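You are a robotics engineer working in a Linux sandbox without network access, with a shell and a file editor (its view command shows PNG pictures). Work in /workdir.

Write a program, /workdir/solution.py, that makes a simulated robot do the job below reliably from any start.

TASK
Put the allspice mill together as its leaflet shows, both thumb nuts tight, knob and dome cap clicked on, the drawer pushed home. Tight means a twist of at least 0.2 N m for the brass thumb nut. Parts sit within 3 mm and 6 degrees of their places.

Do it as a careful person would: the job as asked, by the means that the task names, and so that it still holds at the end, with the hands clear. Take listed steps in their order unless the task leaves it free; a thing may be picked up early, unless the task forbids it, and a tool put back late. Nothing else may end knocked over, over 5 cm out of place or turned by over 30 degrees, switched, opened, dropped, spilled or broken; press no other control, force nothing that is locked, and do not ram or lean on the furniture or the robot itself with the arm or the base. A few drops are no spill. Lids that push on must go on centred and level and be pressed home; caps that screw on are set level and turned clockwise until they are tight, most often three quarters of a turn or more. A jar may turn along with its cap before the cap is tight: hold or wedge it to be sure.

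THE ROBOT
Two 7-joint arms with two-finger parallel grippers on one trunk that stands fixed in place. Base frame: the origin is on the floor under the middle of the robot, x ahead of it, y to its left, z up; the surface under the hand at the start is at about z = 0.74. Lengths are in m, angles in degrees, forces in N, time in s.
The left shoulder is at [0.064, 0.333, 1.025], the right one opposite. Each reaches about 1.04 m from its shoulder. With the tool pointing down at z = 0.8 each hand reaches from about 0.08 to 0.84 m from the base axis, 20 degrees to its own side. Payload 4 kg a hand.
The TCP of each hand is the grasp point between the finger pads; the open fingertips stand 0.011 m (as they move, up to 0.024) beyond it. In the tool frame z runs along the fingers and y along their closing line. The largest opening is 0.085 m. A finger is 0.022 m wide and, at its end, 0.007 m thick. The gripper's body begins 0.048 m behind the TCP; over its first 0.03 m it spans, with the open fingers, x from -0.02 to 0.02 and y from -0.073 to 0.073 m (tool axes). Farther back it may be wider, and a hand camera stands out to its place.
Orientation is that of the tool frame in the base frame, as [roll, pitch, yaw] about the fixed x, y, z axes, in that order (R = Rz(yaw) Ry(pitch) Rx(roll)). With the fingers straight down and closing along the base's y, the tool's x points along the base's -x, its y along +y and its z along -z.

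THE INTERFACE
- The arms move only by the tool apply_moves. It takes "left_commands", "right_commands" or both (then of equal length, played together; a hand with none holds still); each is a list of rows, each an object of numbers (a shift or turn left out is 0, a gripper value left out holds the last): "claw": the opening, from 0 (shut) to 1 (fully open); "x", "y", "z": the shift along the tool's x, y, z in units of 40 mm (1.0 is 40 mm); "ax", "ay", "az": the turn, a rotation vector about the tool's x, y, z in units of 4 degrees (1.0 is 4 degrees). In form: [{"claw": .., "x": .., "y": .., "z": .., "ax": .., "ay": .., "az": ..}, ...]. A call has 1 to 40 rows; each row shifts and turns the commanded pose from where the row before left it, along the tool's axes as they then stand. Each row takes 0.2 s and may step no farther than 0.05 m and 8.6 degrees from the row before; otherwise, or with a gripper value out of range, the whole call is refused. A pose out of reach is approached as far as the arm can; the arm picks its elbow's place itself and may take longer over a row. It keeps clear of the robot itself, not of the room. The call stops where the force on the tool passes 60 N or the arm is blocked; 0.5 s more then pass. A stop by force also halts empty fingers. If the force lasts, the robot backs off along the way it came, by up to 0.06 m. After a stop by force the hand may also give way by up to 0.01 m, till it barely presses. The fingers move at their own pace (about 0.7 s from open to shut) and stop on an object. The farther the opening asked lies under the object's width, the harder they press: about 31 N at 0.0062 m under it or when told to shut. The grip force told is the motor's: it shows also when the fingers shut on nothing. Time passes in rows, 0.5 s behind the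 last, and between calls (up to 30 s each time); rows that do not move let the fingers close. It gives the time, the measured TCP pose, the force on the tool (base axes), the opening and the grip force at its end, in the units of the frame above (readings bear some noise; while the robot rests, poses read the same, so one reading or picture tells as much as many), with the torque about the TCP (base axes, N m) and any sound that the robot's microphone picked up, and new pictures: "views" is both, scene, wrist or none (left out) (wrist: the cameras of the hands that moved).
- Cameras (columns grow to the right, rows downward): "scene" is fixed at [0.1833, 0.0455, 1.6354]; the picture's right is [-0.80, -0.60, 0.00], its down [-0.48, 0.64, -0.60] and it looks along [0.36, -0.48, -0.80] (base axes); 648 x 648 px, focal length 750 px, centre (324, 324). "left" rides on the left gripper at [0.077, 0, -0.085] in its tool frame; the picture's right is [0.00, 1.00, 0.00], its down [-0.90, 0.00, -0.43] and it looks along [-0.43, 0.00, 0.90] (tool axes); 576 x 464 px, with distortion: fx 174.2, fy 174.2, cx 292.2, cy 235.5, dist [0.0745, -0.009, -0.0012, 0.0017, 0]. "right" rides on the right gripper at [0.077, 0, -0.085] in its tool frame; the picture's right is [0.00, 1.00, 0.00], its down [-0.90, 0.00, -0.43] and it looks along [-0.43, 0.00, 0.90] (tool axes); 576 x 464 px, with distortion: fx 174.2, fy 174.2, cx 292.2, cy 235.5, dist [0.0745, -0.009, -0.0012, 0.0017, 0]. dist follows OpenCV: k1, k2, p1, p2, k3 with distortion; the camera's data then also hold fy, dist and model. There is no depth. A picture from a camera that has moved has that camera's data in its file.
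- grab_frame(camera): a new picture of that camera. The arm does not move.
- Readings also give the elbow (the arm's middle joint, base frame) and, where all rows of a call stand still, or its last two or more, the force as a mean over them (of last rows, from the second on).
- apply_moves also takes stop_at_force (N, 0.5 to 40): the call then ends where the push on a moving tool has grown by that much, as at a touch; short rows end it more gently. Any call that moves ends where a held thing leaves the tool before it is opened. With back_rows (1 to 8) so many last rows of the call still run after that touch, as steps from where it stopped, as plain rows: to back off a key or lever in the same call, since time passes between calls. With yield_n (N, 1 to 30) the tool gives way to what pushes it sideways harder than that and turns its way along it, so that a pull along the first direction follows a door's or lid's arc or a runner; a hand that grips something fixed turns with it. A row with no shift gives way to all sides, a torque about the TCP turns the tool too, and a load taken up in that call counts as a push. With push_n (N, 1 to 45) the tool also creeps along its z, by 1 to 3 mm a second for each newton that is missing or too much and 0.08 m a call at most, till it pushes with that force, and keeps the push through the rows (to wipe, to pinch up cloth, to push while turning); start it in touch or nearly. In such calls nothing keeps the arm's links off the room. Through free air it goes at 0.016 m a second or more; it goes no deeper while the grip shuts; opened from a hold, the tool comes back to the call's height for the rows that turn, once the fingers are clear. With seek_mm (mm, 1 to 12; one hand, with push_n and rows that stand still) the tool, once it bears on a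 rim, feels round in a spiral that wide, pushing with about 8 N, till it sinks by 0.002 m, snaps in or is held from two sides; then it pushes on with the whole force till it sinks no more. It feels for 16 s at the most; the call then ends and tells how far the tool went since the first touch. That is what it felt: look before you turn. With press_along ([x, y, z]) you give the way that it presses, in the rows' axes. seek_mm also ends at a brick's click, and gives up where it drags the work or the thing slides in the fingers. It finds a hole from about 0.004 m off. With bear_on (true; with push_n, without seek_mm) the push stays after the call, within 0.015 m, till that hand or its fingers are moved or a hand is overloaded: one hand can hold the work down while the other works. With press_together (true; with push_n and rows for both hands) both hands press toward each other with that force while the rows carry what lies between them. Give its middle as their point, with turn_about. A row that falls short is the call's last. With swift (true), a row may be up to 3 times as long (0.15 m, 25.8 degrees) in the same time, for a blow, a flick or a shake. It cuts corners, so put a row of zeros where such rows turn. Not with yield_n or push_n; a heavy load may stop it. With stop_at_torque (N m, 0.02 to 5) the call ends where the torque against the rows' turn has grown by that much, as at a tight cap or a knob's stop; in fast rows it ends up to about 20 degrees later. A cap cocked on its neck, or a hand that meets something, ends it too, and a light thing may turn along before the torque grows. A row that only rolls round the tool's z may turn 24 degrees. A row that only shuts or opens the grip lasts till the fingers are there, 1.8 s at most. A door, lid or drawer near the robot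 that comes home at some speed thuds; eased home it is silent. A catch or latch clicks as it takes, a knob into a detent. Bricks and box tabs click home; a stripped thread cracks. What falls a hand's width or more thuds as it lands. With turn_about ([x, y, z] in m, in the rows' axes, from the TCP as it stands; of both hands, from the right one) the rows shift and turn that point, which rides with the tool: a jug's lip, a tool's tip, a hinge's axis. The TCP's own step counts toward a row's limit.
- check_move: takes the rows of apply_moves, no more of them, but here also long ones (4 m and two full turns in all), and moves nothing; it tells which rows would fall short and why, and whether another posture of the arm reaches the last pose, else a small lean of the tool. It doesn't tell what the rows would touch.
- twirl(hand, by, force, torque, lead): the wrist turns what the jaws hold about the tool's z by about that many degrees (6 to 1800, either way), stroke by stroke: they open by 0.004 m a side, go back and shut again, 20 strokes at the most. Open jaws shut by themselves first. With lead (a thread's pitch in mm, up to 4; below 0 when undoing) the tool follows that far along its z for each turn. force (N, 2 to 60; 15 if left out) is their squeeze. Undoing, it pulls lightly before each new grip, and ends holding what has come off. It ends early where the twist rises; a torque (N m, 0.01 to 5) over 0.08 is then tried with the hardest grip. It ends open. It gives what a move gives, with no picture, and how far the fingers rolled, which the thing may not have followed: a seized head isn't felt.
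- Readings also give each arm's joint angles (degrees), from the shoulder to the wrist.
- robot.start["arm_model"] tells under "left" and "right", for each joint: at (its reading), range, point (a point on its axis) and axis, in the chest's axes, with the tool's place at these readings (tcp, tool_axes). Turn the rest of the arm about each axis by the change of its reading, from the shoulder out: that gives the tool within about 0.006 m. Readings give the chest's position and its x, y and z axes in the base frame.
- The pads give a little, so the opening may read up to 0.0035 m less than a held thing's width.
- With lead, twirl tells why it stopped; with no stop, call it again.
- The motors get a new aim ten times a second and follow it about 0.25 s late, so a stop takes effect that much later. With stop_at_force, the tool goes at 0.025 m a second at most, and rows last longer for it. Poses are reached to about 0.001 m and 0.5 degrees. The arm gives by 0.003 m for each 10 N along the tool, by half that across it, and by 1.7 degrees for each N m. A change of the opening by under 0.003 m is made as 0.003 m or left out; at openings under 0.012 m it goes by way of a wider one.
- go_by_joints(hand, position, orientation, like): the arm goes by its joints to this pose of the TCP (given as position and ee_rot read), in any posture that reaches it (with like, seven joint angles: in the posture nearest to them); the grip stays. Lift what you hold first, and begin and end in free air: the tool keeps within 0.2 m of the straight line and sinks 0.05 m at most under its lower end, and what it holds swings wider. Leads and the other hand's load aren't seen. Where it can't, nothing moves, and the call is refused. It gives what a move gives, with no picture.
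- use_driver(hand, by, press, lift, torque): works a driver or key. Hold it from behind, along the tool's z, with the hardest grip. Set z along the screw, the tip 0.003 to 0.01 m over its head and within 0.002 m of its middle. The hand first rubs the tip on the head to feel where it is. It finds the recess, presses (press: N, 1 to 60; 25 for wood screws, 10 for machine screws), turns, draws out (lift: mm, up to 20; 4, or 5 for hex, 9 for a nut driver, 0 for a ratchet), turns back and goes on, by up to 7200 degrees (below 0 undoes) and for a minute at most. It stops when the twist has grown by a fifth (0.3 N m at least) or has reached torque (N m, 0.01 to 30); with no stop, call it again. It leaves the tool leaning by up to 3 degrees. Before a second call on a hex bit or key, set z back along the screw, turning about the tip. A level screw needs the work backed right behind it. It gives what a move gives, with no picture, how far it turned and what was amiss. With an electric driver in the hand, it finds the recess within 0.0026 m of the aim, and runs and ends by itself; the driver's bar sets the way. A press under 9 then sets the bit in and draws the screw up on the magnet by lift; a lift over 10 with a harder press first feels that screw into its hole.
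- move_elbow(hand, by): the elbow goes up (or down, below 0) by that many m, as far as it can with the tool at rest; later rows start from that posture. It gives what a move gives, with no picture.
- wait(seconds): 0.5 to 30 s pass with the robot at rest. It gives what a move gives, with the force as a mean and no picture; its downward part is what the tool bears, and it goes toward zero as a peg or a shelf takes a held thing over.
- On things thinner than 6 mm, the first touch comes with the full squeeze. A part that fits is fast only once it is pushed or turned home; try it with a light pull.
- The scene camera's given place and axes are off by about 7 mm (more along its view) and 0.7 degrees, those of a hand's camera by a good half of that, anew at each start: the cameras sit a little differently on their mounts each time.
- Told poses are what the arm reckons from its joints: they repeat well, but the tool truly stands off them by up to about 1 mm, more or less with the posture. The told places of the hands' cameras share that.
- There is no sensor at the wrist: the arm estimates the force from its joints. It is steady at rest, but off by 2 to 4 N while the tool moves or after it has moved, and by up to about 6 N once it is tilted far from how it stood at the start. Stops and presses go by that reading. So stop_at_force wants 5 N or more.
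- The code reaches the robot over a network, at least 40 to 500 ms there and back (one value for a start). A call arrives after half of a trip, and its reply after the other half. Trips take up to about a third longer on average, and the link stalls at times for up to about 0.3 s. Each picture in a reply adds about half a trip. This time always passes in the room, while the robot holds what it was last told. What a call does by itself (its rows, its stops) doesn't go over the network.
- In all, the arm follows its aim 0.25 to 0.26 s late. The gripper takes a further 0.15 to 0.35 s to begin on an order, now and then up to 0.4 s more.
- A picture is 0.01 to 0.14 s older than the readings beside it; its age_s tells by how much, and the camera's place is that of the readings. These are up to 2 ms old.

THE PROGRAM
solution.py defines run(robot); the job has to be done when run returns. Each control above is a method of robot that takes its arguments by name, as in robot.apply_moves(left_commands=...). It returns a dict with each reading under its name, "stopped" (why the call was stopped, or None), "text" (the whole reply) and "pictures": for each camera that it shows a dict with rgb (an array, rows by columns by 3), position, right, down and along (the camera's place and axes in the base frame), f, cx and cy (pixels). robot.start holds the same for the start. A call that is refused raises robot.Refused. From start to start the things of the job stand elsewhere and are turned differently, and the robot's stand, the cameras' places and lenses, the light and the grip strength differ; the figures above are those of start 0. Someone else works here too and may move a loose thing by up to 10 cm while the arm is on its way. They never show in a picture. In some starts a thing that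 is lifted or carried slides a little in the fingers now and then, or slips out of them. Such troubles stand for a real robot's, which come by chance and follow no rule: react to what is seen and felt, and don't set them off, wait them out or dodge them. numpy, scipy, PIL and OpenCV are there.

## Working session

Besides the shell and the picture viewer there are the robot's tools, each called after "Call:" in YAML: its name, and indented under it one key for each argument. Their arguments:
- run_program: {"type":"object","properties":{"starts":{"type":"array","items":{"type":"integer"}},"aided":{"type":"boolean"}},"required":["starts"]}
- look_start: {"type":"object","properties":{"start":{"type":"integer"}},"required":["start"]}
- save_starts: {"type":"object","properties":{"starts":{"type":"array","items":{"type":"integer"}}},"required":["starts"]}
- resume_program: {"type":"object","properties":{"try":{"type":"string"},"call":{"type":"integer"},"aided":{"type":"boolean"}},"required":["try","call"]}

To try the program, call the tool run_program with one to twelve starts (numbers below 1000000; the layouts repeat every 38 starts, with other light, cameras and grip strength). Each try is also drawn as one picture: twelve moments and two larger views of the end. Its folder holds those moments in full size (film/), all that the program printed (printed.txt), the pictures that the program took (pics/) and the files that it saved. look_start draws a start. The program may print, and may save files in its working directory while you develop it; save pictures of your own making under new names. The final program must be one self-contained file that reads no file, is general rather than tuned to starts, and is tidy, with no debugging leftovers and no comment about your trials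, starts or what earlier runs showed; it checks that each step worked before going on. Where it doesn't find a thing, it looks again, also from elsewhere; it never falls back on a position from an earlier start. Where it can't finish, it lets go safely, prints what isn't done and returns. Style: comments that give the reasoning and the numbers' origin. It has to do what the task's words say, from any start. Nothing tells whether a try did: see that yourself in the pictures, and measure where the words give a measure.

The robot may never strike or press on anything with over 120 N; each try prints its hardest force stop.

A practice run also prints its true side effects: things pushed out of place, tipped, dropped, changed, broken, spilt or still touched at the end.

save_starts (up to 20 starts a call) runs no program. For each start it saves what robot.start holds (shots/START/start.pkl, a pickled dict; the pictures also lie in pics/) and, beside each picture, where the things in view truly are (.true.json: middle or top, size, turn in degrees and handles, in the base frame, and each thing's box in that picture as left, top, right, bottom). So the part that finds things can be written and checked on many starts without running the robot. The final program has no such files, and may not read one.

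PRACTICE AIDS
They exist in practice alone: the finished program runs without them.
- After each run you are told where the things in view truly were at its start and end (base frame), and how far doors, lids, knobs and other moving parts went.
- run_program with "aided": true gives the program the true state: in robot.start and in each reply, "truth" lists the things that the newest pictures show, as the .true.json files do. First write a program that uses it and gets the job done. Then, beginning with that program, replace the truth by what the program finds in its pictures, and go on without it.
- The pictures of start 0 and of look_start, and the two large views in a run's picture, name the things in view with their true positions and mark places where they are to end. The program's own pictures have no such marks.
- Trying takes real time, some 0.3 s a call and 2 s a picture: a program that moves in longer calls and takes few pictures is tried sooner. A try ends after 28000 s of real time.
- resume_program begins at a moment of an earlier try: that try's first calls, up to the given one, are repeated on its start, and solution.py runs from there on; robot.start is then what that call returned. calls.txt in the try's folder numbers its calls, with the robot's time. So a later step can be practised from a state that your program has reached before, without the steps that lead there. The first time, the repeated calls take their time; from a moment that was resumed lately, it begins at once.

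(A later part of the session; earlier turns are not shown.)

```bash
cd /workdir && sed -n 1040,1600p solution.py | head -c 29500
```

```text
    burr=Grip(40, 9, 8.5, 0),  # between the lugs, above the collar
    spindle=Grip(8, 70),
    hopper=Grip(56.5, 40),  # so high that the palm stays clear of the spindle's top
    bridge=Grip(24, 1.5, 1.5, 0),
    nut=Grip(26, 3),
    bush=Grip(19, 9.5, 9.5),
    ring=Grip(34, 2),
    crank=Grip(20, 2, 1.5, 0),  # by its hub
    cap=Grip(17.5, 4),
    knob=Grip(25, 9),
    drawer=Grip(51.6, 20, 1.5, 90, (0, -4)),  # by its sides, near its centre of weight
)
OTHER_GRIPS = dict(crank=[Grip(20, 6.5, 6.5, 90)], burr=[Grip(40, 9, 8.5)])  # with a finger above the arm or a lug
GAP = 6.5  # between each open finger and the part
HOVER = 55  # above a grip: the open fingers then clear the tallest loose part, and the camera sees it from near
WRIST = (Block((40, 100), around(20), (-115, -76)),  # the camera, the housing above it, a plug and the wrist itself
         Block((30, 80), around(46), (-175, -125)), Block((-53, 0), around(20), (-135, -85)),
         Lathe(*[(45, z) for z in range(-340, -69, 30)]))


class Part:
    def __init__(self, name, T):
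        self.name, self.shape, self.grip = name, SHAPES[name], GRIPS[name]
        self.T = self.home = T  # where it is, and where it can be put back
        self.lost = False
        self.width = self.grip.width  # the opening at which it was last gripped
        self.misses = []  # tool poses in which it couldn't be gripped
        self.turned, self.clicked = 0.0, False  # how far the fingers have screwed it on; whether it has snapped on
        self.rims = np.vstack([s.edges(np.array([1e4, 0, 1e4]), 4.0)[:, :3] for s in self.shape.solids] + [self.shape.points])

    @property
    def points(self):
        return apply(self.T, self.rims)

    @property
    def rest(self):
        """Which of its resting poses it is in; 0 is upright."""
        if self.name == 'spindle':  # it only stands in a hole
            return int(lean_of(self.T) > 4)
        ups = [pose(turn=turn)[2, :3] for turn in RESTS[self.name]]
        up = (norm(self.T[2, :2]), 0, self.T[2, 2]) if self.name in ROUND else self.T[2, :3]
        return int(np.argmax(np.dot(ups, up)))

    def miss_cost(self, tool):
        return 3 * sum(apart(tool, miss) < 15 and norm(turn_of(inv(miss) @ tool)) < 25 for miss in self.misses)


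def grip_pose(grip, yaw, tilt):
    """The tool's pose in the frame of a part that it holds."""
    # A tilted finger touches the part near its lower corner, which must stay above the floor.
    touch = (5 * np.sign(tilt), 0, fingertip(grip.width))
    height = max(grip.tip, grip.floor + 6 * abs(np.sin(np.radians(tilt))))
    return tool_pose((*grip.at, height), yaw, tilt) @ pose(np.negative(touch))


@functools.cache
def hand_points(width):
    return np.vstack([s.corners() for s in (*gripper_blocks(width), *WRIST)]
                     + [s.edges(None, 25)[:, :3] for s in (gripper_blocks(width)[0], *WRIST[:3])])


def crowding(T, width, points, lifts=(0, 20, 45, 80)):
    """A cost for how near the hand comes to these points when it is lowered to T; under 1 is comfortable."""
    points = points[norm(points[:, :2] - T[:2, 3] + 150 * T[:2, 2]) < 130 + 200 * norm(T[:2, 2])]
    if not len(points):
        return 0.0
    local = apply(inv(T), np.vstack([points - lift * UP for lift in lifts]))
    gaps = np.array([solid.distance(local).min() for solid in (*gripper_blocks(width), *WRIST)])
    return float(np.sum(np.clip(1 - gaps / 12, 0, None) ** 2 / 4 + np.clip(-gaps, 0, None)))


# Where a fallen part is pinched: on the middle of its widest band; the spindle on its shaft, the crank on its hub.
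PINCHES = dict(burr=(0, 0, 12), spindle=(0, 0, 68), hopper=(0, 0, 23), nut=(0, 0, 9), bush=(0, 0, 13.5), ring=(0, 0, 7),
               cap=(0, 0, 7), knob=(0, 0, 17), crank=(0, 0, 6.8), drawer=(0, 10, 19.5))
STEEPEST = -55, 35  # tilts at which the plug behind the gripper and the camera still clear the table


def fallen_grips(part):
    """Ways to grip a fallen part: the opening, the tool's yaw, and the tilt that turns the part a quarter toward upright.

    The pads close level and square to the side that is to come up."""
    upright, quarter = (pose(turn=turn)[2, :3] for turn in RESTS[part.name][:2])
    side = upright if part.rest == 1 else quarter
    width = dict(crank=13.6, drawer=39)[part.name] if part.rest > 2 else GRIPS[part.name].width
    for spin in range(0, 360, 30) if part.name in ROUND and part.rest == 2 else [0]:
        x, y, z = (part.T @ flat(yaw=spin))[:3, :3] @ side
        heading, lean = np.degrees(np.arctan2(y, x)), np.degrees(np.arccos(z))
        yield width, heading, lean
        yield width, heading + 180, -lean


def pinch_pose(part, width, yaw, tilt, then):
    """The tool's pose on a fallen part: as deep as the fingertips' corners allow, at this tilt and at the one to come."""
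    middle = tool_pose(apply(part.T, PINCHES[part.name]), yaw, tilt)
    offsets = grid((8, 2), (4, 1)) + (0, 5)  # of the fingertip from the pinch: along the tool's x and z
    corners = []
    for angle in (tilt, then):
        lowest = apply(tool_pose((0, 0, 0), yaw, angle) @ inv(middle), part.points)[:, 2].min()
        sin, cos = np.sin(np.radians(angle)), np.cos(np.radians(angle))
        corners.append(-lowest - offsets @ (sin, cos) - 9.5 * abs(sin))  # half a finger's width, less its rounding
    cost = 5 * np.maximum(0.5 - corners[0], 0) + np.maximum(-corners[1], 0) / 2 + np.abs(offsets[:, 0]) / 10 - offsets[:, 1] / 4
    x, z = offsets[cost.argmin()]
    return middle @ pose((x, 0, z - fingertip(width)))


# ---------------------------------------------------------------------------
# What stands where, and moving about above it
# ---------------------------------------------------------------------------

LOOKOUT = 250  # above the table: the camera sees half of the bench, and the fingers clear the mill and the signs
ALOFT = 330  # above the table: even a hand that sinks by 50 mm clears the leaflet, which is 265 mm tall


class Bench:
    def __init__(self, hand):
        self.hand = hand
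        self.table, self.stand, self.clutter = TABLE, None, np.zeros((0, 3))
        self.box, self.placed, self.loose = None, [], []
        self.held, self.hold = None, None  # the part in the hand, and its pose in the tool's frame
        self.surveys, self.first_views, self.laid_out = 0, None, None  # laid out: the parts as they were first seen

    @property
    def parts(self):
        return [p for p in (self.box, *self.placed, *self.loose) if p and not p.lost]

    def obstacles(self, *without):
        return np.vstack([self.clutter] + [p.points for p in self.parts if p not in without])

    def headroom(self, poses):
        """How high the hand, with what it holds, is above whatever lies within 20 mm of it, at each of the poses."""
        def squares(points):
            return tuple(np.clip(np.int32((points[:, :2] + (500, 1400)) / 5), 0, 399).T)

        points, tops = self.obstacles(self.held), np.full((400, 400), self.table + 10)  # stereo misses lower things
        np.maximum.at(tops, squares(points), points[:, 2])
        tops = ndimage.maximum_filter(tops, 9)
        own = np.vstack([hand_points(0), hand_points(OPEN)] if self.held is None else
                        [hand_points(self.held.width), apply(self.hold, self.held.rims)])
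        return np.array([np.min(points[:, 2] - tops[squares(points)]) for points in (apply(T, own) for T in poses)])

    def route(self, goal, pace, margin):
        """The corners of a way to the goal: up, across with this margin above all that stands there, and down."""
        hand = self.hand
        if apart(hand.T, goal) < 12 and abs(hand.yaw_at(goal) - hand.yaw) < 10:
            return [goal]
        way = hand.way_to(goal, pace)
        heights = np.array([T[2, 3] for T in way])
        if self.held:
            heights[1:-1] = heights.min()
        for _ in range(3):  # a pose that is raised may have to come nearer, and so pass over other things
            way = [hand.within_reach(moved(T, (z - T[2, 3]) * UP)) for T, z in zip(way, heights)]
            needed = np.maximum(heights, ndimage.maximum_filter1d(heights + margin - self.headroom(way), 3))
            heights = np.minimum(np.maximum.accumulate(needed), np.maximum.accumulate(needed[::-1])[::-1])
        way = [moved(T, (z - T[2, 3]) * UP) for T, z in zip(way, heights)]
        return [way[0], *way, way[-1], goal]

    def travel(self, goal, width=None, look=True):
        """Go to the goal, if need be by way of a better posture. A part is carried low and at half pace."""
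        hand = self.hand
        pace, margin = (25, 15) if self.held else (45, 30)
        for again in (False, True):
            arrived = hand.through(self.route(goal, pace, margin), pace, width=width, look=look)
            self.check_hold()
            if again or not (hand.flipped or hand.stopped == 'out of reach'):
                break
            hand.unwind(self.table + ALOFT)
        if not arrived:
            raise Trouble(f'the arm stopped on its way ({hand.stopped})')

    def check_hold(self):
        """The pads give by up to 3.5 mm; a narrower opening means that the part is gone."""
        if self.held and (self.hand.width < self.held.width - 5 or 'left the tool' in str(self.hand.stopped)):
            part, self.held = self.held, None
            part.T, part.lost = self.hand.T @ self.hold, True
            raise Trouble(f'the {part.name} slipped out of the fingers')

    def look_from(self, T):
        """A picture from about this pose: from higher or nearer, if things or the arm's reach ask for it."""
        for _ in range(3):
            T = self.hand.within_reach(moved(T, max(15 - self.headroom([T])[0], 0) * UP))
        self.travel(T, None if self.held else OPEN)
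        return self.hand.view()

    def look_round(self, place, back):
        """Three pictures from a place, with the camera to three sides of it."""
        middle = self.hand.middle_yaw(pose(place))
        turns = (-100, 0, 100) if self.hand.yaw < middle else (100, 0, -100)
        return [self.look_from(tool_pose(place, middle + turn) @ flat(back)) for turn in turns]

    def sweep(self, yaw=90):
        """Pictures of the whole bench, about 90 mm apart: along a near line, and back along an arc at full reach.

        A last line leads past the next kit's sign, whose top can't be seen from the first, nor edge-on from the arc."""
        height, stops = TABLE + LOOKOUT, []
        for y in np.linspace(-90, -720, 8):
            stops.append(tool_pose((420, y, height), yaw))
        for bearing in np.linspace(-30, 26, 8):
            stops.append(tool_pose(apply(flat(*self.hand.shoulder[:2], height, bearing), (655, 0, 0)), yaw + bearing))
        for y in np.linspace(-130, 140, 4):
            stops.append(tool_pose((570, y, height), yaw))
        return [self.look_from(T) for T in stops]

    def survey(self):
        """Find the box, the loose parts and whatever else stands about.

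        Every other time the camera is on the hand's other side, so that it sees what was hidden before."""
        views = self.sweep(270 if self.surveys % 2 else 90)
        self.surveys += 1
        self.first_views = self.first_views or list(views)
        if not self.box:
            self.use_mount(mount_of(finger_sight(views)[1]), views)
        self.clutter = relief(views, self.table)
        if self.placed:
            self.find_mill(views)
        else:
            self.find_box(views)
        plan, self.loose = Plan(views), [part for part in self.loose if not part.lost]
        found = [(merit, name, T) for name in LOOKS if self.lacks(name) for merit, T in sightings(plan, name, self.table)]
        known = len(self.loose)
        for _, name, T in sorted(found, key=lambda f: -f[0]):  # where two parts claim a thing, the surer one gets it
            if self.lacks(name) and self.is_free(T):
                self.loose.append(Part(name, lug_turn(views, T) if name == 'burr' else T))
        self.clutter = relief(views, self.table, [p.points for p in self.parts])
        self.find_stand()
        if self.laid_out is None:
            self.laid_out = [copy.copy(p) for p in self.parts]
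        else:  # from afar, a part that has fallen on its head looks upright
            for part in self.loose[known:]:
                part.lost = not self.examine(part, part.T)

    def find_stand(self):
        """Stereo misses much of the stand, so the two parts on it have to tell where it is."""
        bridge, spindle = (next((p for p in self.loose if p.name == name), None) for name in ('bridge', 'spindle'))
        if self.stand is None and bridge and spindle:
            self.stand = max(bridge.T, bridge.T @ flat(yaw=180), key=lambda T: (inv(T) @ spindle.T)[1, 3])
        if self.stand is not None:
            board = np.insert(grid((78, 6), (50, 5)) + STAND.middle[:2], 2, STAND.spans[2][1], axis=1)
            self.clutter = np.vstack([self.clutter, apply(self.stand, board)])

    def lacks(self, name):
        return sum(p.name == name for p in self.parts) < 1 + (name == 'nut')

    def find_box(self, views):
        """Find the bare box, and measure the camera's mount on it. Adds three near pictures to the views."""
        boxes = sightings(Plan(views), 'box', self.table)
        if not boxes:
            raise Trouble("the mill's box wasn't found")
        B = boxes[0][1]
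        close = self.look_round(apply(B, (0, 0, 185)), 10)
        B = fit_upright(best_outlines(close, SHAPES['box'], B), B, 5, 2)[0]
        B = max(B, B @ flat(yaw=180), key=lambda T: opening_mark(views + close, T))
        mount, B = calibrate(views + close, close + [o.view for o in best_outlines(views, SHAPES['box'], B)], B)
        views += close
        self.use_mount(mount, views)
        self.table, self.box = B[2, 3], Part('box', B)

    def find_mill(self, views):
        """Find the box with the parts on it: where it was, unless it matches clearly better elsewhere."""
        def fitted(B, bonus=0.0):
            on_it = [(p.shape, B @ inv(self.box.T) @ p.T) for p in self.placed]
            B, merit = fit_upright(best_outlines(views, SHAPES['box'], B, on_it), B, 5, 4)
            return merit + bonus, B

        others = [max(T, T @ flat(yaw=180), key=lambda B: opening_mark(views, B))
                  for _, T in Plan(views).candidates(SHAPES['box'], self.table, LOOKS['box'].levels, 180, 3)]
        self.shift_mill(max(fitted(self.box.T, 0.1), *map(fitted, others), key=lambda m: m[0])[1])

    def shift_mill(self, B):
        change = B @ inv(self.box.T)
        for part in (self.box, *self.placed):
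            part.T = change @ part.T

    def use_mount(self, mount, views):
        self.hand.mount = mount
        for view in (*views, *self.first_views):
            view.mount = mount

    def is_free(self, T, *without):
        """Whether no known part takes up this place."""
        return all(p.shape.distance(apply(inv(p.T), T[:3, 3] + 3 * UP)) > 3 and apart(p.T, T) > 12
                   for p in self.parts if p not in without)

    def spot(self, part, view):
        """Measure a part's place in a near picture; tells whether it is still there."""
        merit, T = recognise([view], part.name, part.T, 9)
        if merit < LOOKS[part.name].least:
            return False
        T = recognise([view], part.name, T, 1)[1]
        part.T = part.home = lug_turn([view], T) if part.name == 'burr' else T
        return True

    def floors(self, place, reach):
        """The heights on which something may lie that is within reach of a place: the table, the stand, the box."""
        floors = [self.table]
        for T, (x, y, z) in ((self.stand, STAND.spans), (self.box.T, SHAPES['box'].solids[2].spans)):
            if T is not None and Block(x, y, (-1e3, 1e3)).distance(apply(inv(T), (*place, 0))) < reach:
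                floors.append(T[2, 3] + z[1])
        return floors

    def examine(self, part, T):
        """Look from three sides at a part that lies at about T, and find how it lies. Tells whether it is there."""
        place = apply(T, part.shape.middle)
        views = self.look_round(place + 90 * UP, 20)
        long = part.name in LONG
        merit, T = locate(views, part.name, place[:2], self.floors(place[:2], 60 * long), 16 + 8 * long)
        if merit < 0.3 or not self.is_free(T @ pose(part.shape.middle), part):
            return False
        if lean_of(T) < 4:
            T = flat(*T[:3, 3], yaw_of(T))
            T = lug_turn(views, T) if part.name == 'burr' else T
        part.T = part.home = T
        return True

    def search(self, part):
        """Find a part that has fallen or been moved: among the things that weren't there at the first sweep."""
        if part is self.box:
            raise Astray("the box isn't where it was")
        known = [(p.shape, p.T) for p in self.parts]
        taken = [old.points for old in self.laid_out if all(apart(old.T, p.T) > 1.5 for p in self.parts)]
        views = [new_edges(view, first, self.table, known, taken) for view, first in zip(self.sweep(), self.first_views)]
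        size = max(part.shape.radius, part.shape.height / 2) * (0.6 if part.name in LONG else 1)
        found = [locate(views, part.name, place, self.floors(place, size + 20), size / 2 + 8)
                 for place in new_things(views, self.table + 12, size)]
        for merit, T in sorted(found, key=lambda f: -f[0])[:3]:
            if merit > 0.1 and self.examine(part, T):
                part.lost = False
                return
        raise Astray(f"the {part.name} isn't to be found")

    def open_places(self, part, keep_off=()):
        """Places among the laid-out parts, well within reach, where a part can be set down: the openest and nearest first."""
        points = np.vstack([self.obstacles(part), *keep_off])[:, :2]
        area = cv2.convexHull(np.float32([p.T[:2, 3] for p in self.laid_out]))
        places = [p for p in part.T[:2, 3] + grid((600, 25), (600, 25))
                  if cv2.pointPolygonTest(area, p.tolist(), True) > -40
                  and self.hand.spare(tool_pose((*p, self.table + 100), 0)) > 40]
        return sorted(places, key=lambda p: norm(p - part.T[:2, 3]) / 20 - min(norm(points - p).min(), part.shape.radius + 60))


# ---------------------------------------------------------------------------
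# Handling parts
# ---------------------------------------------------------------------------

class Handling(Bench):
    def choose_grip(self, part, goals, cost_at_goal):
        """The tool's pose on the part that suits best, both where the part lies and at one of the goals."""
        best, known = (np.inf, None), {}
        points = np.vstack([self.obstacles(part), part.points[part.rims[:, 2] > part.grip.tip + 40]])
        for extra, grip in enumerate((part.grip, *OTHER_GRIPS.get(part.name, ()))):
            yaws = range(0, 360, 15) if grip.closing is None else (grip.closing, grip.closing + 180)
            for tilt, yaw in itertools.product(grip.tilts, yaws):
                if (cost := extra + abs(tilt) / 10) > best[0]:
                    break
                G = grip_pose(grip, yaw, tilt)
                cost += self.pick_cost(part, part.T @ G, grip.width, points)
                keys = [(tilt, round(yaw_of(inv(goals[0]) @ goal) + yaw) % 360) for goal in goals]
                known.update({key: cost_at_goal(goal @ G) for key, goal in zip(keys, goals) if key not in known})
                best = min(best, (cost + min(known[key] for key in keys), G), key=lambda b: b[0])
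        return best[1]

    def pick_cost(self, part, tool, width, points):
        return self.hand.strain(tool, HOVER) + crowding(tool, width + 2 * GAP, points) + part.miss_cost(tool)

    def take(self, part, goals, cost_at_goal):
        """Look at the part from just above, until it is where it was thought to be; then grip it."""
        for _ in range(8):
            if part.lost:
                self.search(part)
            if part.rest and part.name == 'spindle':  # it can't stand on the table, so it stays in the tilted hand
                return self.take_fallen(part, [goals[0][:3, 3]], cost_at_goal)
            if part.rest:
                self.lay_down(self.take_fallen(part, *self.open_floor(part)))
                continue
            G, thought = self.choose_grip(part, goals, cost_at_goal), part.T
            self.travel(moved(part.T @ G, HOVER * UP), part.grip.width + 2 * GAP)
            part.lost = not self.spot(part, self.hand.view())
            if not part.lost and apart(thought, part.T) < 5 and abs(yaw_of(inv(thought) @ part.T)) < 10:
                return self.grasp(part, G, part.grip.width)
        raise Trouble(f"the {part.name} couldn't be made out")

    def grasp(self, part, G, width):
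        """From above the part, go down to the pose G on it, where it is so wide, and grip it."""
        hand, goal = self.hand, part.T @ G
        if self.lower(moved(goal, 15 * UP)):
            self.lower(goal)
        if norm((hand.T - goal)[:3, 3]) < 2.5:
            hand.grip(width - 10)  # 6 mm under the width gives the full squeeze
            if -4.5 < hand.width - width < (9 if part.rest else 2):  # a fallen burr may be caught by its lugs
                # The pads centre the part and square it up; along them it stays as it stood.
                off = inv(hand.T) @ goal
                keeps_turn = part.name in ROUND and not part.rest
                self.held, part.width = part, width
                self.hold = self.first_hold = pose(off[:3, 3] * (1, 0, 1), turn_of(off) * (0, 1, keeps_turn)) @ inv(G)
                return
        part.misses.append(goal)
        self.let_go(width)
        part.lost = part.rest > 0 and not self.examine(part, part.T)
        raise Trouble(f"the {part.name} wasn't gripped")

    def plan_turn(self, part, places, cost_at_goal, turning=True):
        """The best way to grip a fallen part and set it down at one of the places, turned a quarter toward upright.

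        Gives the cost, the opening and the tool's two poses."""
        hand, points, plans = self.hand, np.vstack([self.obstacles(part), part.points]), []
        in_place = turning and part.name == 'spindle'  # high above the table, where the hand may lie flat

        def tilt_cost(tool, width):
            body = hand_points(width)[hand_points(width)[:, 2] < -20]
            return (tool_angles(tool)[1] / 55) ** 4 + max(self.table + 10 - apply(tool, body)[:, 2].min(), 0) / 2

        for (width, yaw, turn), tilt in itertools.product(fallen_grips(part), range(STEEPEST[0], STEEPEST[1] + 1, 5)):
            wanted = tilt + turn * turning
            then = np.clip(wanted, *((-85, 50) if in_place else STEEPEST))
            if abs(then - wanted) <= (0 if in_place else 12):  # from so small a lean a part settles by itself
                tool = pinch_pose(part, width, yaw, tilt, then)
                cost = abs(then - wanted) / 12 + tilt_cost(tool, width) + self.pick_cost(part, tool, width, points)
                plans.append((cost, width, tool, then))
        best = np.inf, None, None, None
        for cost, width, tool, then in sorted(plans, key=lambda plan: plan[0])[:8]:
            hold = inv(tool) @ part.T
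            for (rank, place), twist in itertools.product(enumerate(places), range(-90, 91, 30) if turning else [0]):
                if cost + rank / 10 < best[0]:
                    goal = tool_pose((0, 0, 0), hand.middle_yaw(pose(place)) + twist, then)
                    foot = (goal @ hold)[:3, 3] if in_place else (
                        *apply(goal @ hold, part.shape.middle)[:2], apply(goal @ hold, part.rims)[:, 2].min())
                    goal = moved(goal, np.subtract(place, foot))
                    total = cost + rank / 10 + abs(twist) / 200 + tilt_cost(goal, width) / (1 + 3 * in_place) + cost_at_goal(goal)
                    best = min(best, (total, width, tool, goal), key=lambda b: b[0])
        return best

    def take_fallen(self, part, places, cost_at_goal):
        """Grip a fallen part so that it can be turned, and give the tool's pose for that.

        Where the part lies awkwardly, it is laid in the open first."""
        cost, *plan = self.plan_turn(part, places, cost_at_goal)
        if cost > 5:
            easier, *detour = self.plan_turn(part, *self.open_floor(part), turning=False)
            if easier < cost - 2:
                self.lay_down(self.grip_fallen(part, *detour))
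                if not part.rest:
                    raise Trouble(f'the {part.name} has tipped while it was moved')
                cost, *plan = self.plan_turn(part, places, cost_at_goal)
        if cost == np.inf:
            raise Trouble(f"the {part.name} can't be set upright")
        return self.grip_fallen(part, *plan)

    def open_floor(self, part):
        """A few open places on the table, well apart, and the cost of a tool pose there."""
        places, points = [], self.obstacles(part)
        for place in self.open_places(part):
            if len(places) < 6 and all(norm(place - other[:2]) > 60 for other in places):
                places.append(np.r_[place, self.table])
        return places, lambda tool: self.hand.strain(tool, HOVER) + crowding(tool, part.grip.width + 2 * GAP, points)

    def grip_fallen(self, part, width, tool, goal):
        self.travel(moved(tool, HOVER * UP), width + 2 * GAP, look=False)
        self.grasp(part, inv(part.T) @ tool, width)
        return goal

    def lay_down(self, tool):
        """Lower the held part with the tool at about this pose until it touches, let it settle, and see how it lies."""
        part = self.held
        self.travel(moved(tool, 25 * UP), look=False)
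        self.lower(moved(tool, -3 * UP))
        part.T = self.hand.T @ self.hold
        self.let_go(part.width)
        if not self.examine(part, part.T):
            part.lost = True
            raise Trouble(f'the {part.name} rolled away')

    def lower(self, goal, force=6, way=-UP):
        """Line up with the goal, then go to it gently along `way`. Tells whether nothing was met.

        The estimated force drifts, so a stop only counts if the hand gets no farther on a second try."""
        hand = self.hand
        for attempt in range(4):
            left = (goal - hand.T)[:3, 3] @ way
            start = moved(goal, -max(left - 1, 0) * way) if attempt == 0 else hand.T
            poses = between(hand.T, start, 4) + between(start, moved(start, ((goal - start)[:3, 3] @ way) * way), 4)
            arrived = hand.follow(poses, stop_at_force=force)
            self.check_hold()
            if arrived:
                return True
            if hand.stopped == 'out of reach':
                raise Trouble("the arm doesn't reach")
            if not 1.5 < (goal - hand.T)[:3, 3] @ way < left - 1.5:
                break
        return False

    def sink(self, seat, rims, slack, seek=3, way=-UP):
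        """Bring the held part to within `slack` of the seat, feeling for the hole wherever it bears on a rim."""
        hand, goal = self.hand, seat @ inv(self.hold)

        def left():
            return (goal - hand.T)[:3, 3] @ way

        hand.go(moved(goal, -min(rims[0] + 12, left()) * way))
        # Halts just before each rim show how far the arm has strayed, which the next leg takes out.
        for before_seat in (*np.add(rims, 3), -1.5):
            if before_seat < left() - 1 and not self.lower(moved(goal, -before_seat * way), way=way):
                break
        for _ in range(3):
            if (before := left()) <= slack or not seek:
                break
            hand.stay(3, push_n=9, seek_mm=seek, press_along=(way @ hand.T[:3, :3]).tolist())
            self.check_hold()
            if left() > before - 1:
                break
        return left() <= slack

    def rise(self, by, **options):
        top = moved(self.hand.T, by * UP)
        return self.hand.through(between(self.hand.T, top, 30), **options)

    def let_go(self, width, rise=HOVER):
        self.held = None
        self.hand.grip(width + 2 * GAP)
        self.rise(rise, look=True)

    def fit_hold(self, views):
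        """The held part's pose as it was gripped, its best pose if it slid, and how much better that one matches.

        Between flat pads it can only slide along them and turn about the line of the squeeze."""
        part, pads = self.held, flat(z=fingertip(self.held.width) - 5)
        fingers = [(Shape(*gripper_blocks(part.width)), flat())]

        def outlines(T):
            return [Outline(view.but(tool=flat(), field=view.field), part.shape, T, fingers, held=True) for view in views]

        kept, match = fit(outlines(self.first_hold), self.first_hold, (0.5, 0.2, 0.15, 0.2, 0.5, 0), frame=pads)
        lower = moved(self.first_hold, -4 * self.hand.T[2, :3])  # it slides down rather than up
        slid = fit(outlines(lower), lower, (1, 0.2, 5, 0.2, 5, 0), (3, 0, 7, 0, 12, 0), pads)[0]
        slid, other = fit(outlines(slid), slid, (1, 0.2, 3, 0.2, 3, 0), frame=pads)
        return kept, slid, other - match

    def measure_hold(self, view):
        """See how the part sits in the hand. What lies behind it can mimic a slide, so a slide has to show twice."""
        hand = self.hand
        kept, slid, gain = self.fit_hold([view])
        if gain > 0.05:
            here = hand.T
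            self.travel(moved(here, (-30, 0, 25)))
            kept, slid, gain = self.fit_hold([view, hand.view()])
          
```

```bash
cd /workdir && cat src/k_job.py | head -c 29500
```

```text
# ---------------------------------------------------------------------------
# The job
# ---------------------------------------------------------------------------

# The leaflet's steps. place: of the part's foot in the box's frame; period: the turn after which it fits again;
# rims: how far before its place it has to pass a rim, a pin or a stud; slack: how near it must get by a gentle push;
# on: the part that shows where it has to go; way: in which it goes in; sight: how far before the first rim the hand
# stops to look, so that the camera sees past the held part.
Step = collections.namedtuple('Step', 'name place period rims slack on way sight', defaults=(1.5, None, (0, 0, -1), 25))
STEPS = (
    Step('burr', (0, 0, 68), 180, (7,)),
    Step('spindle', (0, 0, 57), 15, (31, 11)),
    Step('hopper', (0, 0, 68), 15, (107, 7), 3),
    Step('bridge', (0, 0, 114), 180, (61, 19), 2),
    Step('nut', (POST, 0, 128), 15, (5,), 3),
    Step('nut', (-POST, 0, 128), 15, (5,), 3),
    Step('bush', (0, 0, 114), 15, (61, 8), 2, 'bridge'),
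    Step('ring', (0, 0, 134), 15, (41,), 2, 'bush'),
    Step('crank', (0, 0, 149.7), 360, (25,), 2, 'ring'),
    Step('knob', (PIN, 0, 154.5), 15, (14,), 5, 'crank'),  # before the cap, which pressing the knob would lever off
    Step('cap', (0, 0, 164), 15, (11,), 5, 'crank'),
    Step('drawer', (0, -78, 12.7), 360, (45, 34), 5, None, (0, 1, 0), 3),  # as far as the fingers can take it
)
PLACES = {step.name: np.array(step.place) for step in STEPS}
THREAD = 6  # a nut drops onto its stud this far above the bridge; the pitch is 1 mm, so it takes as many turns
TIGHT = 0.4  # N m: the 0.2 asked for, the 0.1 by which the arm's sense of torque wavers, and a margin
SAG = 5  # degrees by which the crank hangs on its square until the cap holds it level
SQUARE = Grip(5.8, 94)  # on the spindle's square, just above the ring
DRAWER_HOME = flat(0, -31, 12)
DRAWER_KNOB = flat(0, -43.3, 22)  # the middle of its ball, of 9 mm radius, in the drawer's frame


def box_room(poses, points):
    """How near the box's square base comes to the points in any of these poses."""
    return min(np.abs(apply(inv(T), points)[:, :2]).max(axis=1).min(initial=np.inf) for T in poses) - 70


def dragged(B, handle, shift):
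    """The box's poses as it is dragged by a point on its x axis. It trails, its friction acting 66 mm from its middle."""
    way, steps = [B], int(norm(shift) / 10) + 1
    for _ in range(steps):
        turn = np.degrees(shift / steps @ way[-1][:2, 1] * handle / (handle ** 2 + 66 ** 2))
        way.append(moved(way[-1] @ flat(handle, yaw=turn) @ flat(-handle), (*shift / steps, 0)))
    return way


class Job(Handling):
    def __init__(self, robot):
        super().__init__(Hand(robot))
        self.mill_rims = np.vstack([Part('box', flat()).points] + [Part(s.name, flat(*s.place)).points for s in STEPS[:-1]])

    def seats(self, step):
        return [self.box.T @ flat(*step.place, yaw) for yaw in range(0, 360, step.period)]

    def seat_cost(self, step, tool, points, B=None):
        """The cost of setting a part into its place with the tool at this pose."""
        B, width = self.box.T if B is None else B, GRIPS[step.name].width + GAP
        start = moved(tool, -(step.rims[0] + step.sight) * B[:3, :3] @ step.way)
        if step.name == 'drawer':
            return sum(self.hand.strain(T, 40) + crowding(T, width, points) for T in (start, tool))
        return max(self.hand.strain(start), self.hand.strain(tool)) + crowding(tool, width, points)

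    # --- The box's place

    def workable(self, B, margin=0):
        """Whether the upright hand reaches all over a box that stands at B, with room in front for the drawer."""
        tops = [(0, 0, 245), (POST, 0, 215), (-POST, 0, 215), (PIN, 0, 215)]  # the tool's highest working places
        if min(self.hand.spare(tool_pose(place, 0)) for place in apply(B, tops)) < margin:
            return False
        x, y, _ = apply(inv(B), self.clutter).T
        if np.any((np.abs(x) < 42 + margin) & (-185 - margin < y) & (y < -70)):
            return False
        step, points = STEPS[-1], np.vstack([self.clutter, apply(B, self.mill_rims)])
        tools = (B @ flat(*step.place) @ grip_pose(GRIPS['drawer'], yaw, tilt) for tilt in (0, -20, -30) for yaw in (90, 270))
        return any(self.seat_cost(step, tool, points, B) < 2 - margin / 10 for tool in tools)

    def box_way(self, handle):
        """The easiest drag that brings the box to a workable place, and the loose parts that are in its way."""
        B, room = self.box.T, 15 if handle else 5  # dragged by a post, it turns by a less sure amount
        light = [p for p in self.loose if p.T[2, 3] < self.table + 2]
        fixed, best = self.obstacles(self.box, *light), (np.inf, [], [])
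        fixed = fixed[norm(fixed[:, :2] - B[:2, 3]) < 400]
        for shift in sorted(grid((250, 10), (250, 10)), key=norm):
            if norm(shift) > best[0]:
                break
            way = dragged(B, handle, shift)
            if box_room(way, fixed) > min(room, box_room([B], fixed) - 3) and self.workable(way[-1], 10):
                crowd = [p for p in light if box_room(way, p.points) < room or box_room(way[-1:], p.points) < room + 7]
                best = min(best, (norm(shift) + 40 * len(crowd), way, crowd), key=lambda b: b[0])
        return best[1:]

    def set_aside(self, part, way=()):
        """Move a loose part to an open place, off the way that the box is to go."""
        square = np.insert(grid((80, 16), (80, 16)), 2, 0, axis=1)
        T = flat(*self.open_places(part, [apply(B, square) for B in way])[0], self.table, yaw_of(part.T))
        self.take(part, [T], self.hand.strain)
        part.home = T
        self.put_back()

    def shift_box(self):
        """Drag the box to where it can be worked on: by its collar, or by a post if the collar is out of reach."""
        hand, box = self.hand, self.box
        for _ in range(3):
            if self.workable(box.T):
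                return
            handle, box.grip = 0, GRIPS['box']
            if hand.spare(tool_pose(apply(box.T, (0, 0, 90 + HOVER)), 0)) < 0:
                handle = min(around(POST), key=lambda x: norm(apply(box.T, (x, 0, 0)) - hand.shoulder))
                box.grip = Grip(11.5, 90, at=(handle, 0))
            way, crowd = self.box_way(handle)
            if not way:
                return
            for part in crowd:
                self.set_aside(part, way)
            shift = apply(way[-1], (handle, 0, 0)) - apply(way[0], (handle, 0, 0))
            self.take(box, [moved(way[0], shift)], lambda tool: hand.strain(tool, HOVER) + crowding(tool, 60, self.clutter))
            self.held, gripped = None, hand.T
            if apart(box.T, way[0]) < 5:
                hand.go(moved(gripped, shift), 5, stop_at_force=30)  # it slides at about 11 N
                box.T = dragged(box.T, handle, (hand.T - gripped)[:2, 3])[-1]
            self.let_go(box.grip.width)
            views = self.look_round(apply(box.T, (0, 0, 185)), 10)
            box.T, merit = fit_upright(best_outlines(views, box.shape, box.T), box.T, 25, 20)
            if merit < LOOKS['box'].least:
                raise Astray("the box isn't where it was dragged to")

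    # --- Looking at the mill

    def fitted(self, name):
        """The part of this name that was set in last."""
        return next(p for p in reversed(self.placed) if p.name == name)

    def outlines(self, part, views):
        """A part's outlines on the mill, less what the other parts hide."""
        others = [(p.shape, p.T) for p in (self.box, *self.placed) if p is not part]
        return [Outline(view, part.shape, part.T, others + ([(self.held.shape, view.tool @ self.hold)] if self.held else []))
                for view in views]

    def measure_box(self, view):
        """Measure the box anew from the posture in which the arm is about to work, so that the arm's errors cancel."""
        B, merit = fit_upright(self.outlines(self.box, [view]), self.box.T, 5, 2)
        if merit > 0.45:
            self.shift_mill(B)
        return merit

    def measure_part(self, part, views):
        """Measure a part on the mill, as all have some play. One picture can't tell a height from a shift; several can."""
        depth = 4 * (len(views) > 1)
        if part.name == 'crank':
            T, merit = fit(self.outlines(part, views), part.T, (1, 1, 0.3, 0.3, 0.3 + depth, 4), (2, 2, 0, 0, depth, 8))
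        else:
            T, merit = fit(self.outlines(part, views), part.T, (3, 3, depth, 0, 0, 0), (2, 2, 2 * depth, 0, 0, 0))
        if merit > 0.3:
            part.T = T
        return merit

    def check(self, part):
        """See that a part is on the mill where it belongs; if in doubt, from three more sides."""
        view = self.hand.view()
        self.measure_box(view)
        if part.name == 'nut':  # a nut may shift the bridge, which the bush has to meet
            self.measure_part(self.fitted('bridge'), [view])
        place = part.T
        if self.measure_part(part, [view]) < 0.3 or apart(place, part.T) > 3:
            part.T = place
            if self.measure_part(part, self.look_round(place[:3, 3] + (part.shape.height + 75) * UP, 20)) < 0.2:
                self.miss(part)

    def miss(self, part):
        self.placed.remove(part)
        self.loose.append(part)
        part.lost = True
        raise Trouble(f"the {part.name} didn't stay in its place")

    def seat_offset(self, step):
        """How far the pin or hole that a part has to meet stands off its place."""
        if step.on is None:
            return np.zeros(3)
        part = self.fitted(step.on)
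        point = (PIN, 0, 14) if step.name == 'knob' else (0, 0, 7)
        return (apply(part.T, point) - apply(self.box.T, PLACES[step.on] + point)) * (1, 1, step.name == 'knob')

    # --- Setting a part in

    def aim(self, step):
        """Bring the held part before its place, and measure both there. Gives the place."""
        hand, points = self.hand, self.obstacles(self.held)
        for _ in range(3):
            tools = [T @ inv(self.hold) for T in self.seats(step)]
            index = np.argmin([self.seat_cost(step, T, points) + abs(hand.yaw_at(T) - hand.yaw) / 900 for T in tools])
            before = moved(tools[index], -(step.rims[0] + step.sight) * self.box.T[:3, :3] @ step.way)
            sides = []
            if step.name == 'knob':  # its pin's place depends on the crank's sag
                axis, side = flat(*(before @ self.hold)[:3, 3]), np.sign(hand.middle_yaw(before) - hand.yaw_at(before))
                sides = [self.look_from(axis @ flat(yaw=side * turn) @ inv(axis) @ before) for turn in (110, 55)]
            self.travel(before)
            view = hand.view()
            self.measure_hold(view)
            if self.measure_box(view) < 0.25 and step.name != 'drawer':
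                raise Astray("the box isn't where it was")
            if step.on == 'crank':
                self.measure_part(self.fitted('crank'), [*sides, view])
                self.measure_part(self.fitted('crank'), [view])
            seat = moved(self.seats(step)[index], self.seat_offset(step))
            change = inv(tools[index]) @ seat @ inv(self.hold)
            if norm(change[:3, 3]) < 15 and norm(turn_of(change)) < 5:
                break
        return seat

    def set_in(self, step):
        hand = self.hand
        for seek in (3, 4, 5):
            seat, way = self.aim(step), self.box.T[:3, :3] @ step.way
            if step.name == 'knob':  # the crank yields by 1 mm a newton, so a miss shows as a push rather than a stop
                idle = hand.force[2]
                inside = self.sink(seat, step.rims, step.slack, 0) and hand.force[2] - idle < 8
            else:
                inside = self.sink(seat, step.rims, step.slack, seek, way) or self.turn_in(step, seat)
            if inside:
                return seat
            hand.go(moved(hand.T, -((hand.T @ self.hold - seat)[:3, 3] @ way + step.rims[0] + 3) * way), 10)
        raise Trouble(f"the {step.name} doesn't go into its place")

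    def turn_in(self, step, seat):
        """Turn a keyed part to and fro under a light push, so that it drops into its slots or onto its square."""
        hand, sweep = self.hand, dict(burr=12, crank=24).get(step.name)
        if not sweep or (hand.T @ self.hold - seat)[2, 3] > 16:
            return False
        for turn in (*[sweep / 4] * 4, *[-sweep / 4] * 8):
            axis = flat(*(hand.T @ self.hold)[:3, 3])
            poses = [axis @ flat(yaw=turn * k / 4) @ inv(axis) @ hand.T for k in (1, 2, 3, 4)]
            hand.follow(poses, push_n=5, press_along=(-hand.T[2, :3]).tolist())
            self.check_hold()
            if (hand.T @ self.hold - seat)[2, 3] < 4:
                break
        height = (hand.T @ self.hold - seat)[2, 3]
        hand.follow(between(hand.T, moved(seat @ inv(self.hold), (height + (height > 4)) * UP), turn_step=3))
        return height < 4 and self.sink(seat, (0,), step.slack)

    def snap(self, part, forces):
        """Push the knob or the cap down its pin until it clicks."""
        hand = self.hand
        for force in forces:
            if not part.clicked:
                hand.heard = ''
                hand.go(moved(hand.T, -10 * UP), 1.5, stop_at_force=force)
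                part.clicked = 'snap' in hand.heard

    def make_room(self, part):
        """If a part has twice not been gripped, take away a loose neighbour that leaves no room for a finger."""
        gaps = [(part.shape.distance(apply(inv(part.T), other.points)).min(), i) for i, other in enumerate(self.loose)
                if other is not part and not other.lost and other.name != 'spindle']
        if len(part.misses) > 1 and not part.lost and gaps and min(gaps)[0] < 25:
            part.misses = []
            self.set_aside(self.loose[min(gaps)[1]])

    def place(self, step):
        hand = self.hand
        if self.lacks(step.name) and not any(p.name == step.name and p.lost for p in self.loose):
            self.loose.append(Part(step.name, flat()))
            self.loose[-1].lost = True
        part = min((p for p in self.loose if p.name == step.name), key=lambda p: (not p.lost, apart(p.T, self.seats(step)[0])))
        self.make_room(part)
        points = self.obstacles(part)
        self.take(part, self.seats(step), lambda tool: self.seat_cost(step, tool, points))
        hand.heard = ''
        part.T = self.set_in(step)
        self.loose.remove(part)
        self.placed.append(part)
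        self.held, part.clicked = None, 'snap' in hand.heard
        if step.name == 'bridge':  # the crank's weight will lean the spindle to +x, so use up the play the other way
            hand.go(moved(part.T @ inv(self.hold), -1.2 * self.box.T[:3, 0]))
        if step.name in ('knob', 'cap'):
            self.snap(part, (15, 22))
            # Pressing has shoved the crank and the spindle aside: draw them back.
            off = (part.T - hand.T @ self.hold)[:3, 3]
            hand.go(moved(hand.T, (*off[:2], 3 if step.name == 'knob' else 1)), 1.5, stop_at_force=15)
        self.let_go(part.width, 50 if step.name == 'drawer' else max(step.rims[0], 40))
        if step.name == 'crank':
            part.T = part.T @ pose(turn=(0, SAG, 0))
        if step.name != 'drawer' and not part.clicked:
            self.check(part)

    # --- Making the parts fast

    def upright_tool(self, T, grip, turns, width):
        """Go to just above a grip on a thing that stands at T on the mill, at the best of these turns, and take a picture."""
        hand, points = self.hand, self.clutter
        tool = min((T @ grip_pose(grip, turn, 0) for turn in turns),
                   key=lambda P: hand.strain(P, 40) + crowding(P, width, points) + abs(hand.yaw_at(P) - hand.yaw) / 300)
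        on_box = inv(self.box.T) @ tool
        self.travel(moved(tool, 40 * UP), width)
        view = hand.view()
        if self.measure_box(view) < 0.25:
            raise Astray("the box isn't where it was")
        return self.box.T @ on_box, view

    def reach_down(self, tool):
        if not self.lower(tool) and (self.hand.T - tool)[2, 3] > 2:
            self.rise(40)
            raise Trouble('the fingers met something on the mill')

    def screw_down(self, step):
        """Turn a nut in strokes of 270 degrees, until the twist has ended three strokes in a row.

        A weak grip slips round the nut before the twist ends a stroke, at about 0.012 N m for each newton of it;
        so the strokes also end one and a half turns after the thread's six."""
        hand, nut = self.hand, self.placed[-1]
        seat, opening = flat(*step.place) @ flat(z=-THREAD), nut.width + 8
        tool, _ = self.upright_tool(self.box.T @ seat, nut.grip, range(0, 360, 15), opening)
        self.reach_down(tool)
        middle, stops = hand.middle_yaw(tool), 0
        while stops < 3 and nut.turned < 360 * (THREAD + 1.5):
            if hand.yaw < middle - 60:
                hand.roll(middle + 135)
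            hand.go(tool_pose(tool[:3, 3], hand.yaw))
            hand.grip(nut.width - 10)
            start, gripped = hand.yaw, abs(hand.width - nut.width) < 3
            if gripped:
                hand.roll(middle - 135, stop_at_torque=TIGHT)
                nut.turned += start - hand.yaw
                stops = stops + 1 if hand.stopped else 0
            hand.grip(opening)
            if not gripped:
                break
        self.rise(40, look=True)
        views = [hand.view()]
        views.append(self.look_from(tool_pose(hand.T[:3, 3], hand.yaw + 100 * np.sign(middle - hand.yaw))))
        self.measure_box(views[-1])
        nut.T = self.box.T @ seat
        merit, gap = self.measure_part(nut, views), (inv(self.box.T @ seat) @ nut.T)[2, 3]
        self.measure_part(self.fitted('bridge'), views[-1:])
        if merit < 0.2 or gap > 2:
            nut.turned = 360 * (THREAD - gap - 1)
            raise Trouble("a thumb nut isn't down on the bridge")

    def square_spindle(self, step):
        """Turn the spindle's square to the box's axes, for the crank.

        It is too small and too shiny to be seen, but the pads can feel it: flat between them it is 5.8 mm wide,
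        across its corners 8.2 mm. They also draw it flat from a little askew."""
        hand, opening = self.hand, 18
        T = moved(self.box.T @ flat(*PLACES['spindle']), self.seat_offset(step))
        tool, _ = self.upright_tool(T, SQUARE, range(0, 360, 90), opening)
        self.reach_down(tool)
        square = hand.yaw_at(tool)
        side = np.sign(hand.middle_yaw(tool) - square)
        for turn in (0, 30, 60, 15, 45, 75):
            hand.roll(square + side * turn)
            hand.grip(0)
            if flat_on := hand.width < SQUARE.width + 0.9:
                hand.roll(square)
            hand.grip(opening)
            if flat_on:
                break
        self.rise(40)
        if not flat_on:
            raise Trouble("the spindle's square couldn't be felt")

    def press_on(self):
        """If the knob or the cap slid in the grip before it clicked, press on its top with the shut fingertips."""
        part = self.placed[-1]
        if not part.clicked:
            tool, _ = self.upright_tool(part.T, Grip(0, part.shape.height + 8), range(0, 360, 15), 0)
            self.lower(moved(tool, -8 * UP))
            self.snap(part, (15, 22, 30))
            self.rise(50)
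        if not part.clicked:
            raise Trouble(f"the {part.name} doesn't click on")

    def point_crank(self):
        """See that the crank points along the box's x; the fingers swing it there by shutting on its knob."""
        hand, crank, knob, beyond = self.hand, self.fitted('crank'), self.fitted('knob'), 0.0
        crank.T = flat(*crank.T[:3, 3], yaw_of(crank.T))
        for tried in range(4):
            knob.T = crank.T @ flat(PIN, 0, 4.8)
            tool, view = self.upright_tool(self.box.T @ flat(*PLACES['knob']), knob.grip, (0, 180), knob.width + 30)
            self.measure_part(crank, [view])
            off = apply(inv(self.box.T) @ crank.T, (PIN, 0, 0))[1]
            if abs(off) < 1.5 + tried / 3:
                return
            beyond -= off * (tried > 0)  # it springs back by its play
            self.reach_down(moved(tool, np.clip(beyond, -8, 8) * self.box.T[:3, 1]))
            hand.grip(knob.width - 2)
            self.let_go(knob.width + 10, 40)
        raise Trouble("the crank doesn't stay pointing to the right")

    def push_home(self):
        """Push the drawer's knob with the side of the shut fingers, until the drawer goes no farther."""
        hand, drawer, inward = self.hand, self.placed[-1], self.box.T[:3, 1]
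        points, knob = self.obstacles(drawer), self.box.T @ DRAWER_HOME @ DRAWER_KNOB
        # The fingers are 22 mm wide, and meet the ball 9 mm above their tips.
        tools = [knob @ tool_pose((0, 0, 0), yaw, tilt) @ pose((-side * 20, 0, 9 - fingertip(0)))
                 for tilt in GRIPS['drawer'].tilts for yaw, side in ((90, -1), (270, 1))]
        tool = min(tools, key=lambda T: abs(tool_angles(T)[1]) / 20 + abs(hand.yaw_at(T) - hand.yaw) / 180
                   + sum(hand.strain(P, 45) + crowding(P, 0, points) for P in (T, moved(T, -58 * inward))))
        behind, on_box = moved(tool, -58 * inward), inv(self.box.T) @ tool
        self.travel(moved(behind, 45 * UP), 0, look=False)
        if self.lower(behind):
            self.lower(moved(tool, -3 * inward), 8, inward)  # the box itself slides at 11 N
            hand.go(moved(tool, 8 * inward), 1.5, stop_at_force=8)
        pushed = hand.T
        hand.go(moved(hand.T, -25 * inward))
        self.rise(70, look=True)
        self.measure_box(hand.view())
        short = (self.box.T @ on_box - pushed)[:3, 3] @ inward
        drawer.T = moved(self.box.T @ DRAWER_HOME, -short * inward)
        if short < -5:  # the fingers met nothing
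            self.miss(drawer)
        if short > 2.5:
            raise Trouble("the drawer isn't home")

    # --- The order of things

    def attempt(self, action, *arguments):
        """Try something several times, each time with an empty hand, and after a new survey if things have gone astray."""
        astray = False
        for tried in range(10):
            try:
                if self.held:
                    self.put_back()
                if (astray or tried == 6) and action != self.survey:
                    self.survey()
                return action(*arguments)
            except Trouble as trouble:
                astray = isinstance(trouble, Astray)
                if tried == 9:
                    raise

    def prepare(self):
        """Take the left hand out of the way, find the parts, and make room to work."""
        left = read_pose(self.hand.robot.start, 'left')
        self.hand.robot.apply_moves(left_commands=rows_through(left, between(left, tool_pose((350, 300, 1120), 0))))
        self.attempt(self.survey)
        if any(map(self.lacks, LOOKS)):
            self.attempt(self.survey)
        self.attempt(self.shift_box)

    def do_step(self, number):
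        step = STEPS[number]
        if len(self.placed) == number:
            if step.name == 'crank':
                self.square_spindle(step)
            self.place(step)
        if step.name == 'nut':
            self.screw_down(step)
        if step.name in ('knob', 'cap'):
            self.press_on()
        if step.name == 'cap':
            self.point_crank()
        if step.name == 'drawer':
            self.push_home()

    def assemble(self):
        for number in range(len(self.placed), len(STEPS)):
            self.attempt(self.do_step, number)

    def withdraw(self):
        """Set down what is still held, and take the hand up and away from the mill."""
        hand = self.hand
        if self.held:
            try:
                self.put_back()
            except Trouble:
                pass
        if self.held:  # as low as it goes, right where it is
            hand.go(moved(hand.T, (self.table - hand.T[2, 3]) * UP), 4, stop_at_force=6)
            self.let_go(self.held.width)
        place = (450, hand.shoulder[1], self.table + ALOFT)
        self.travel(tool_pose(place, np.clip(hand.yaw, 90, 270)), OPEN, look=False)
```

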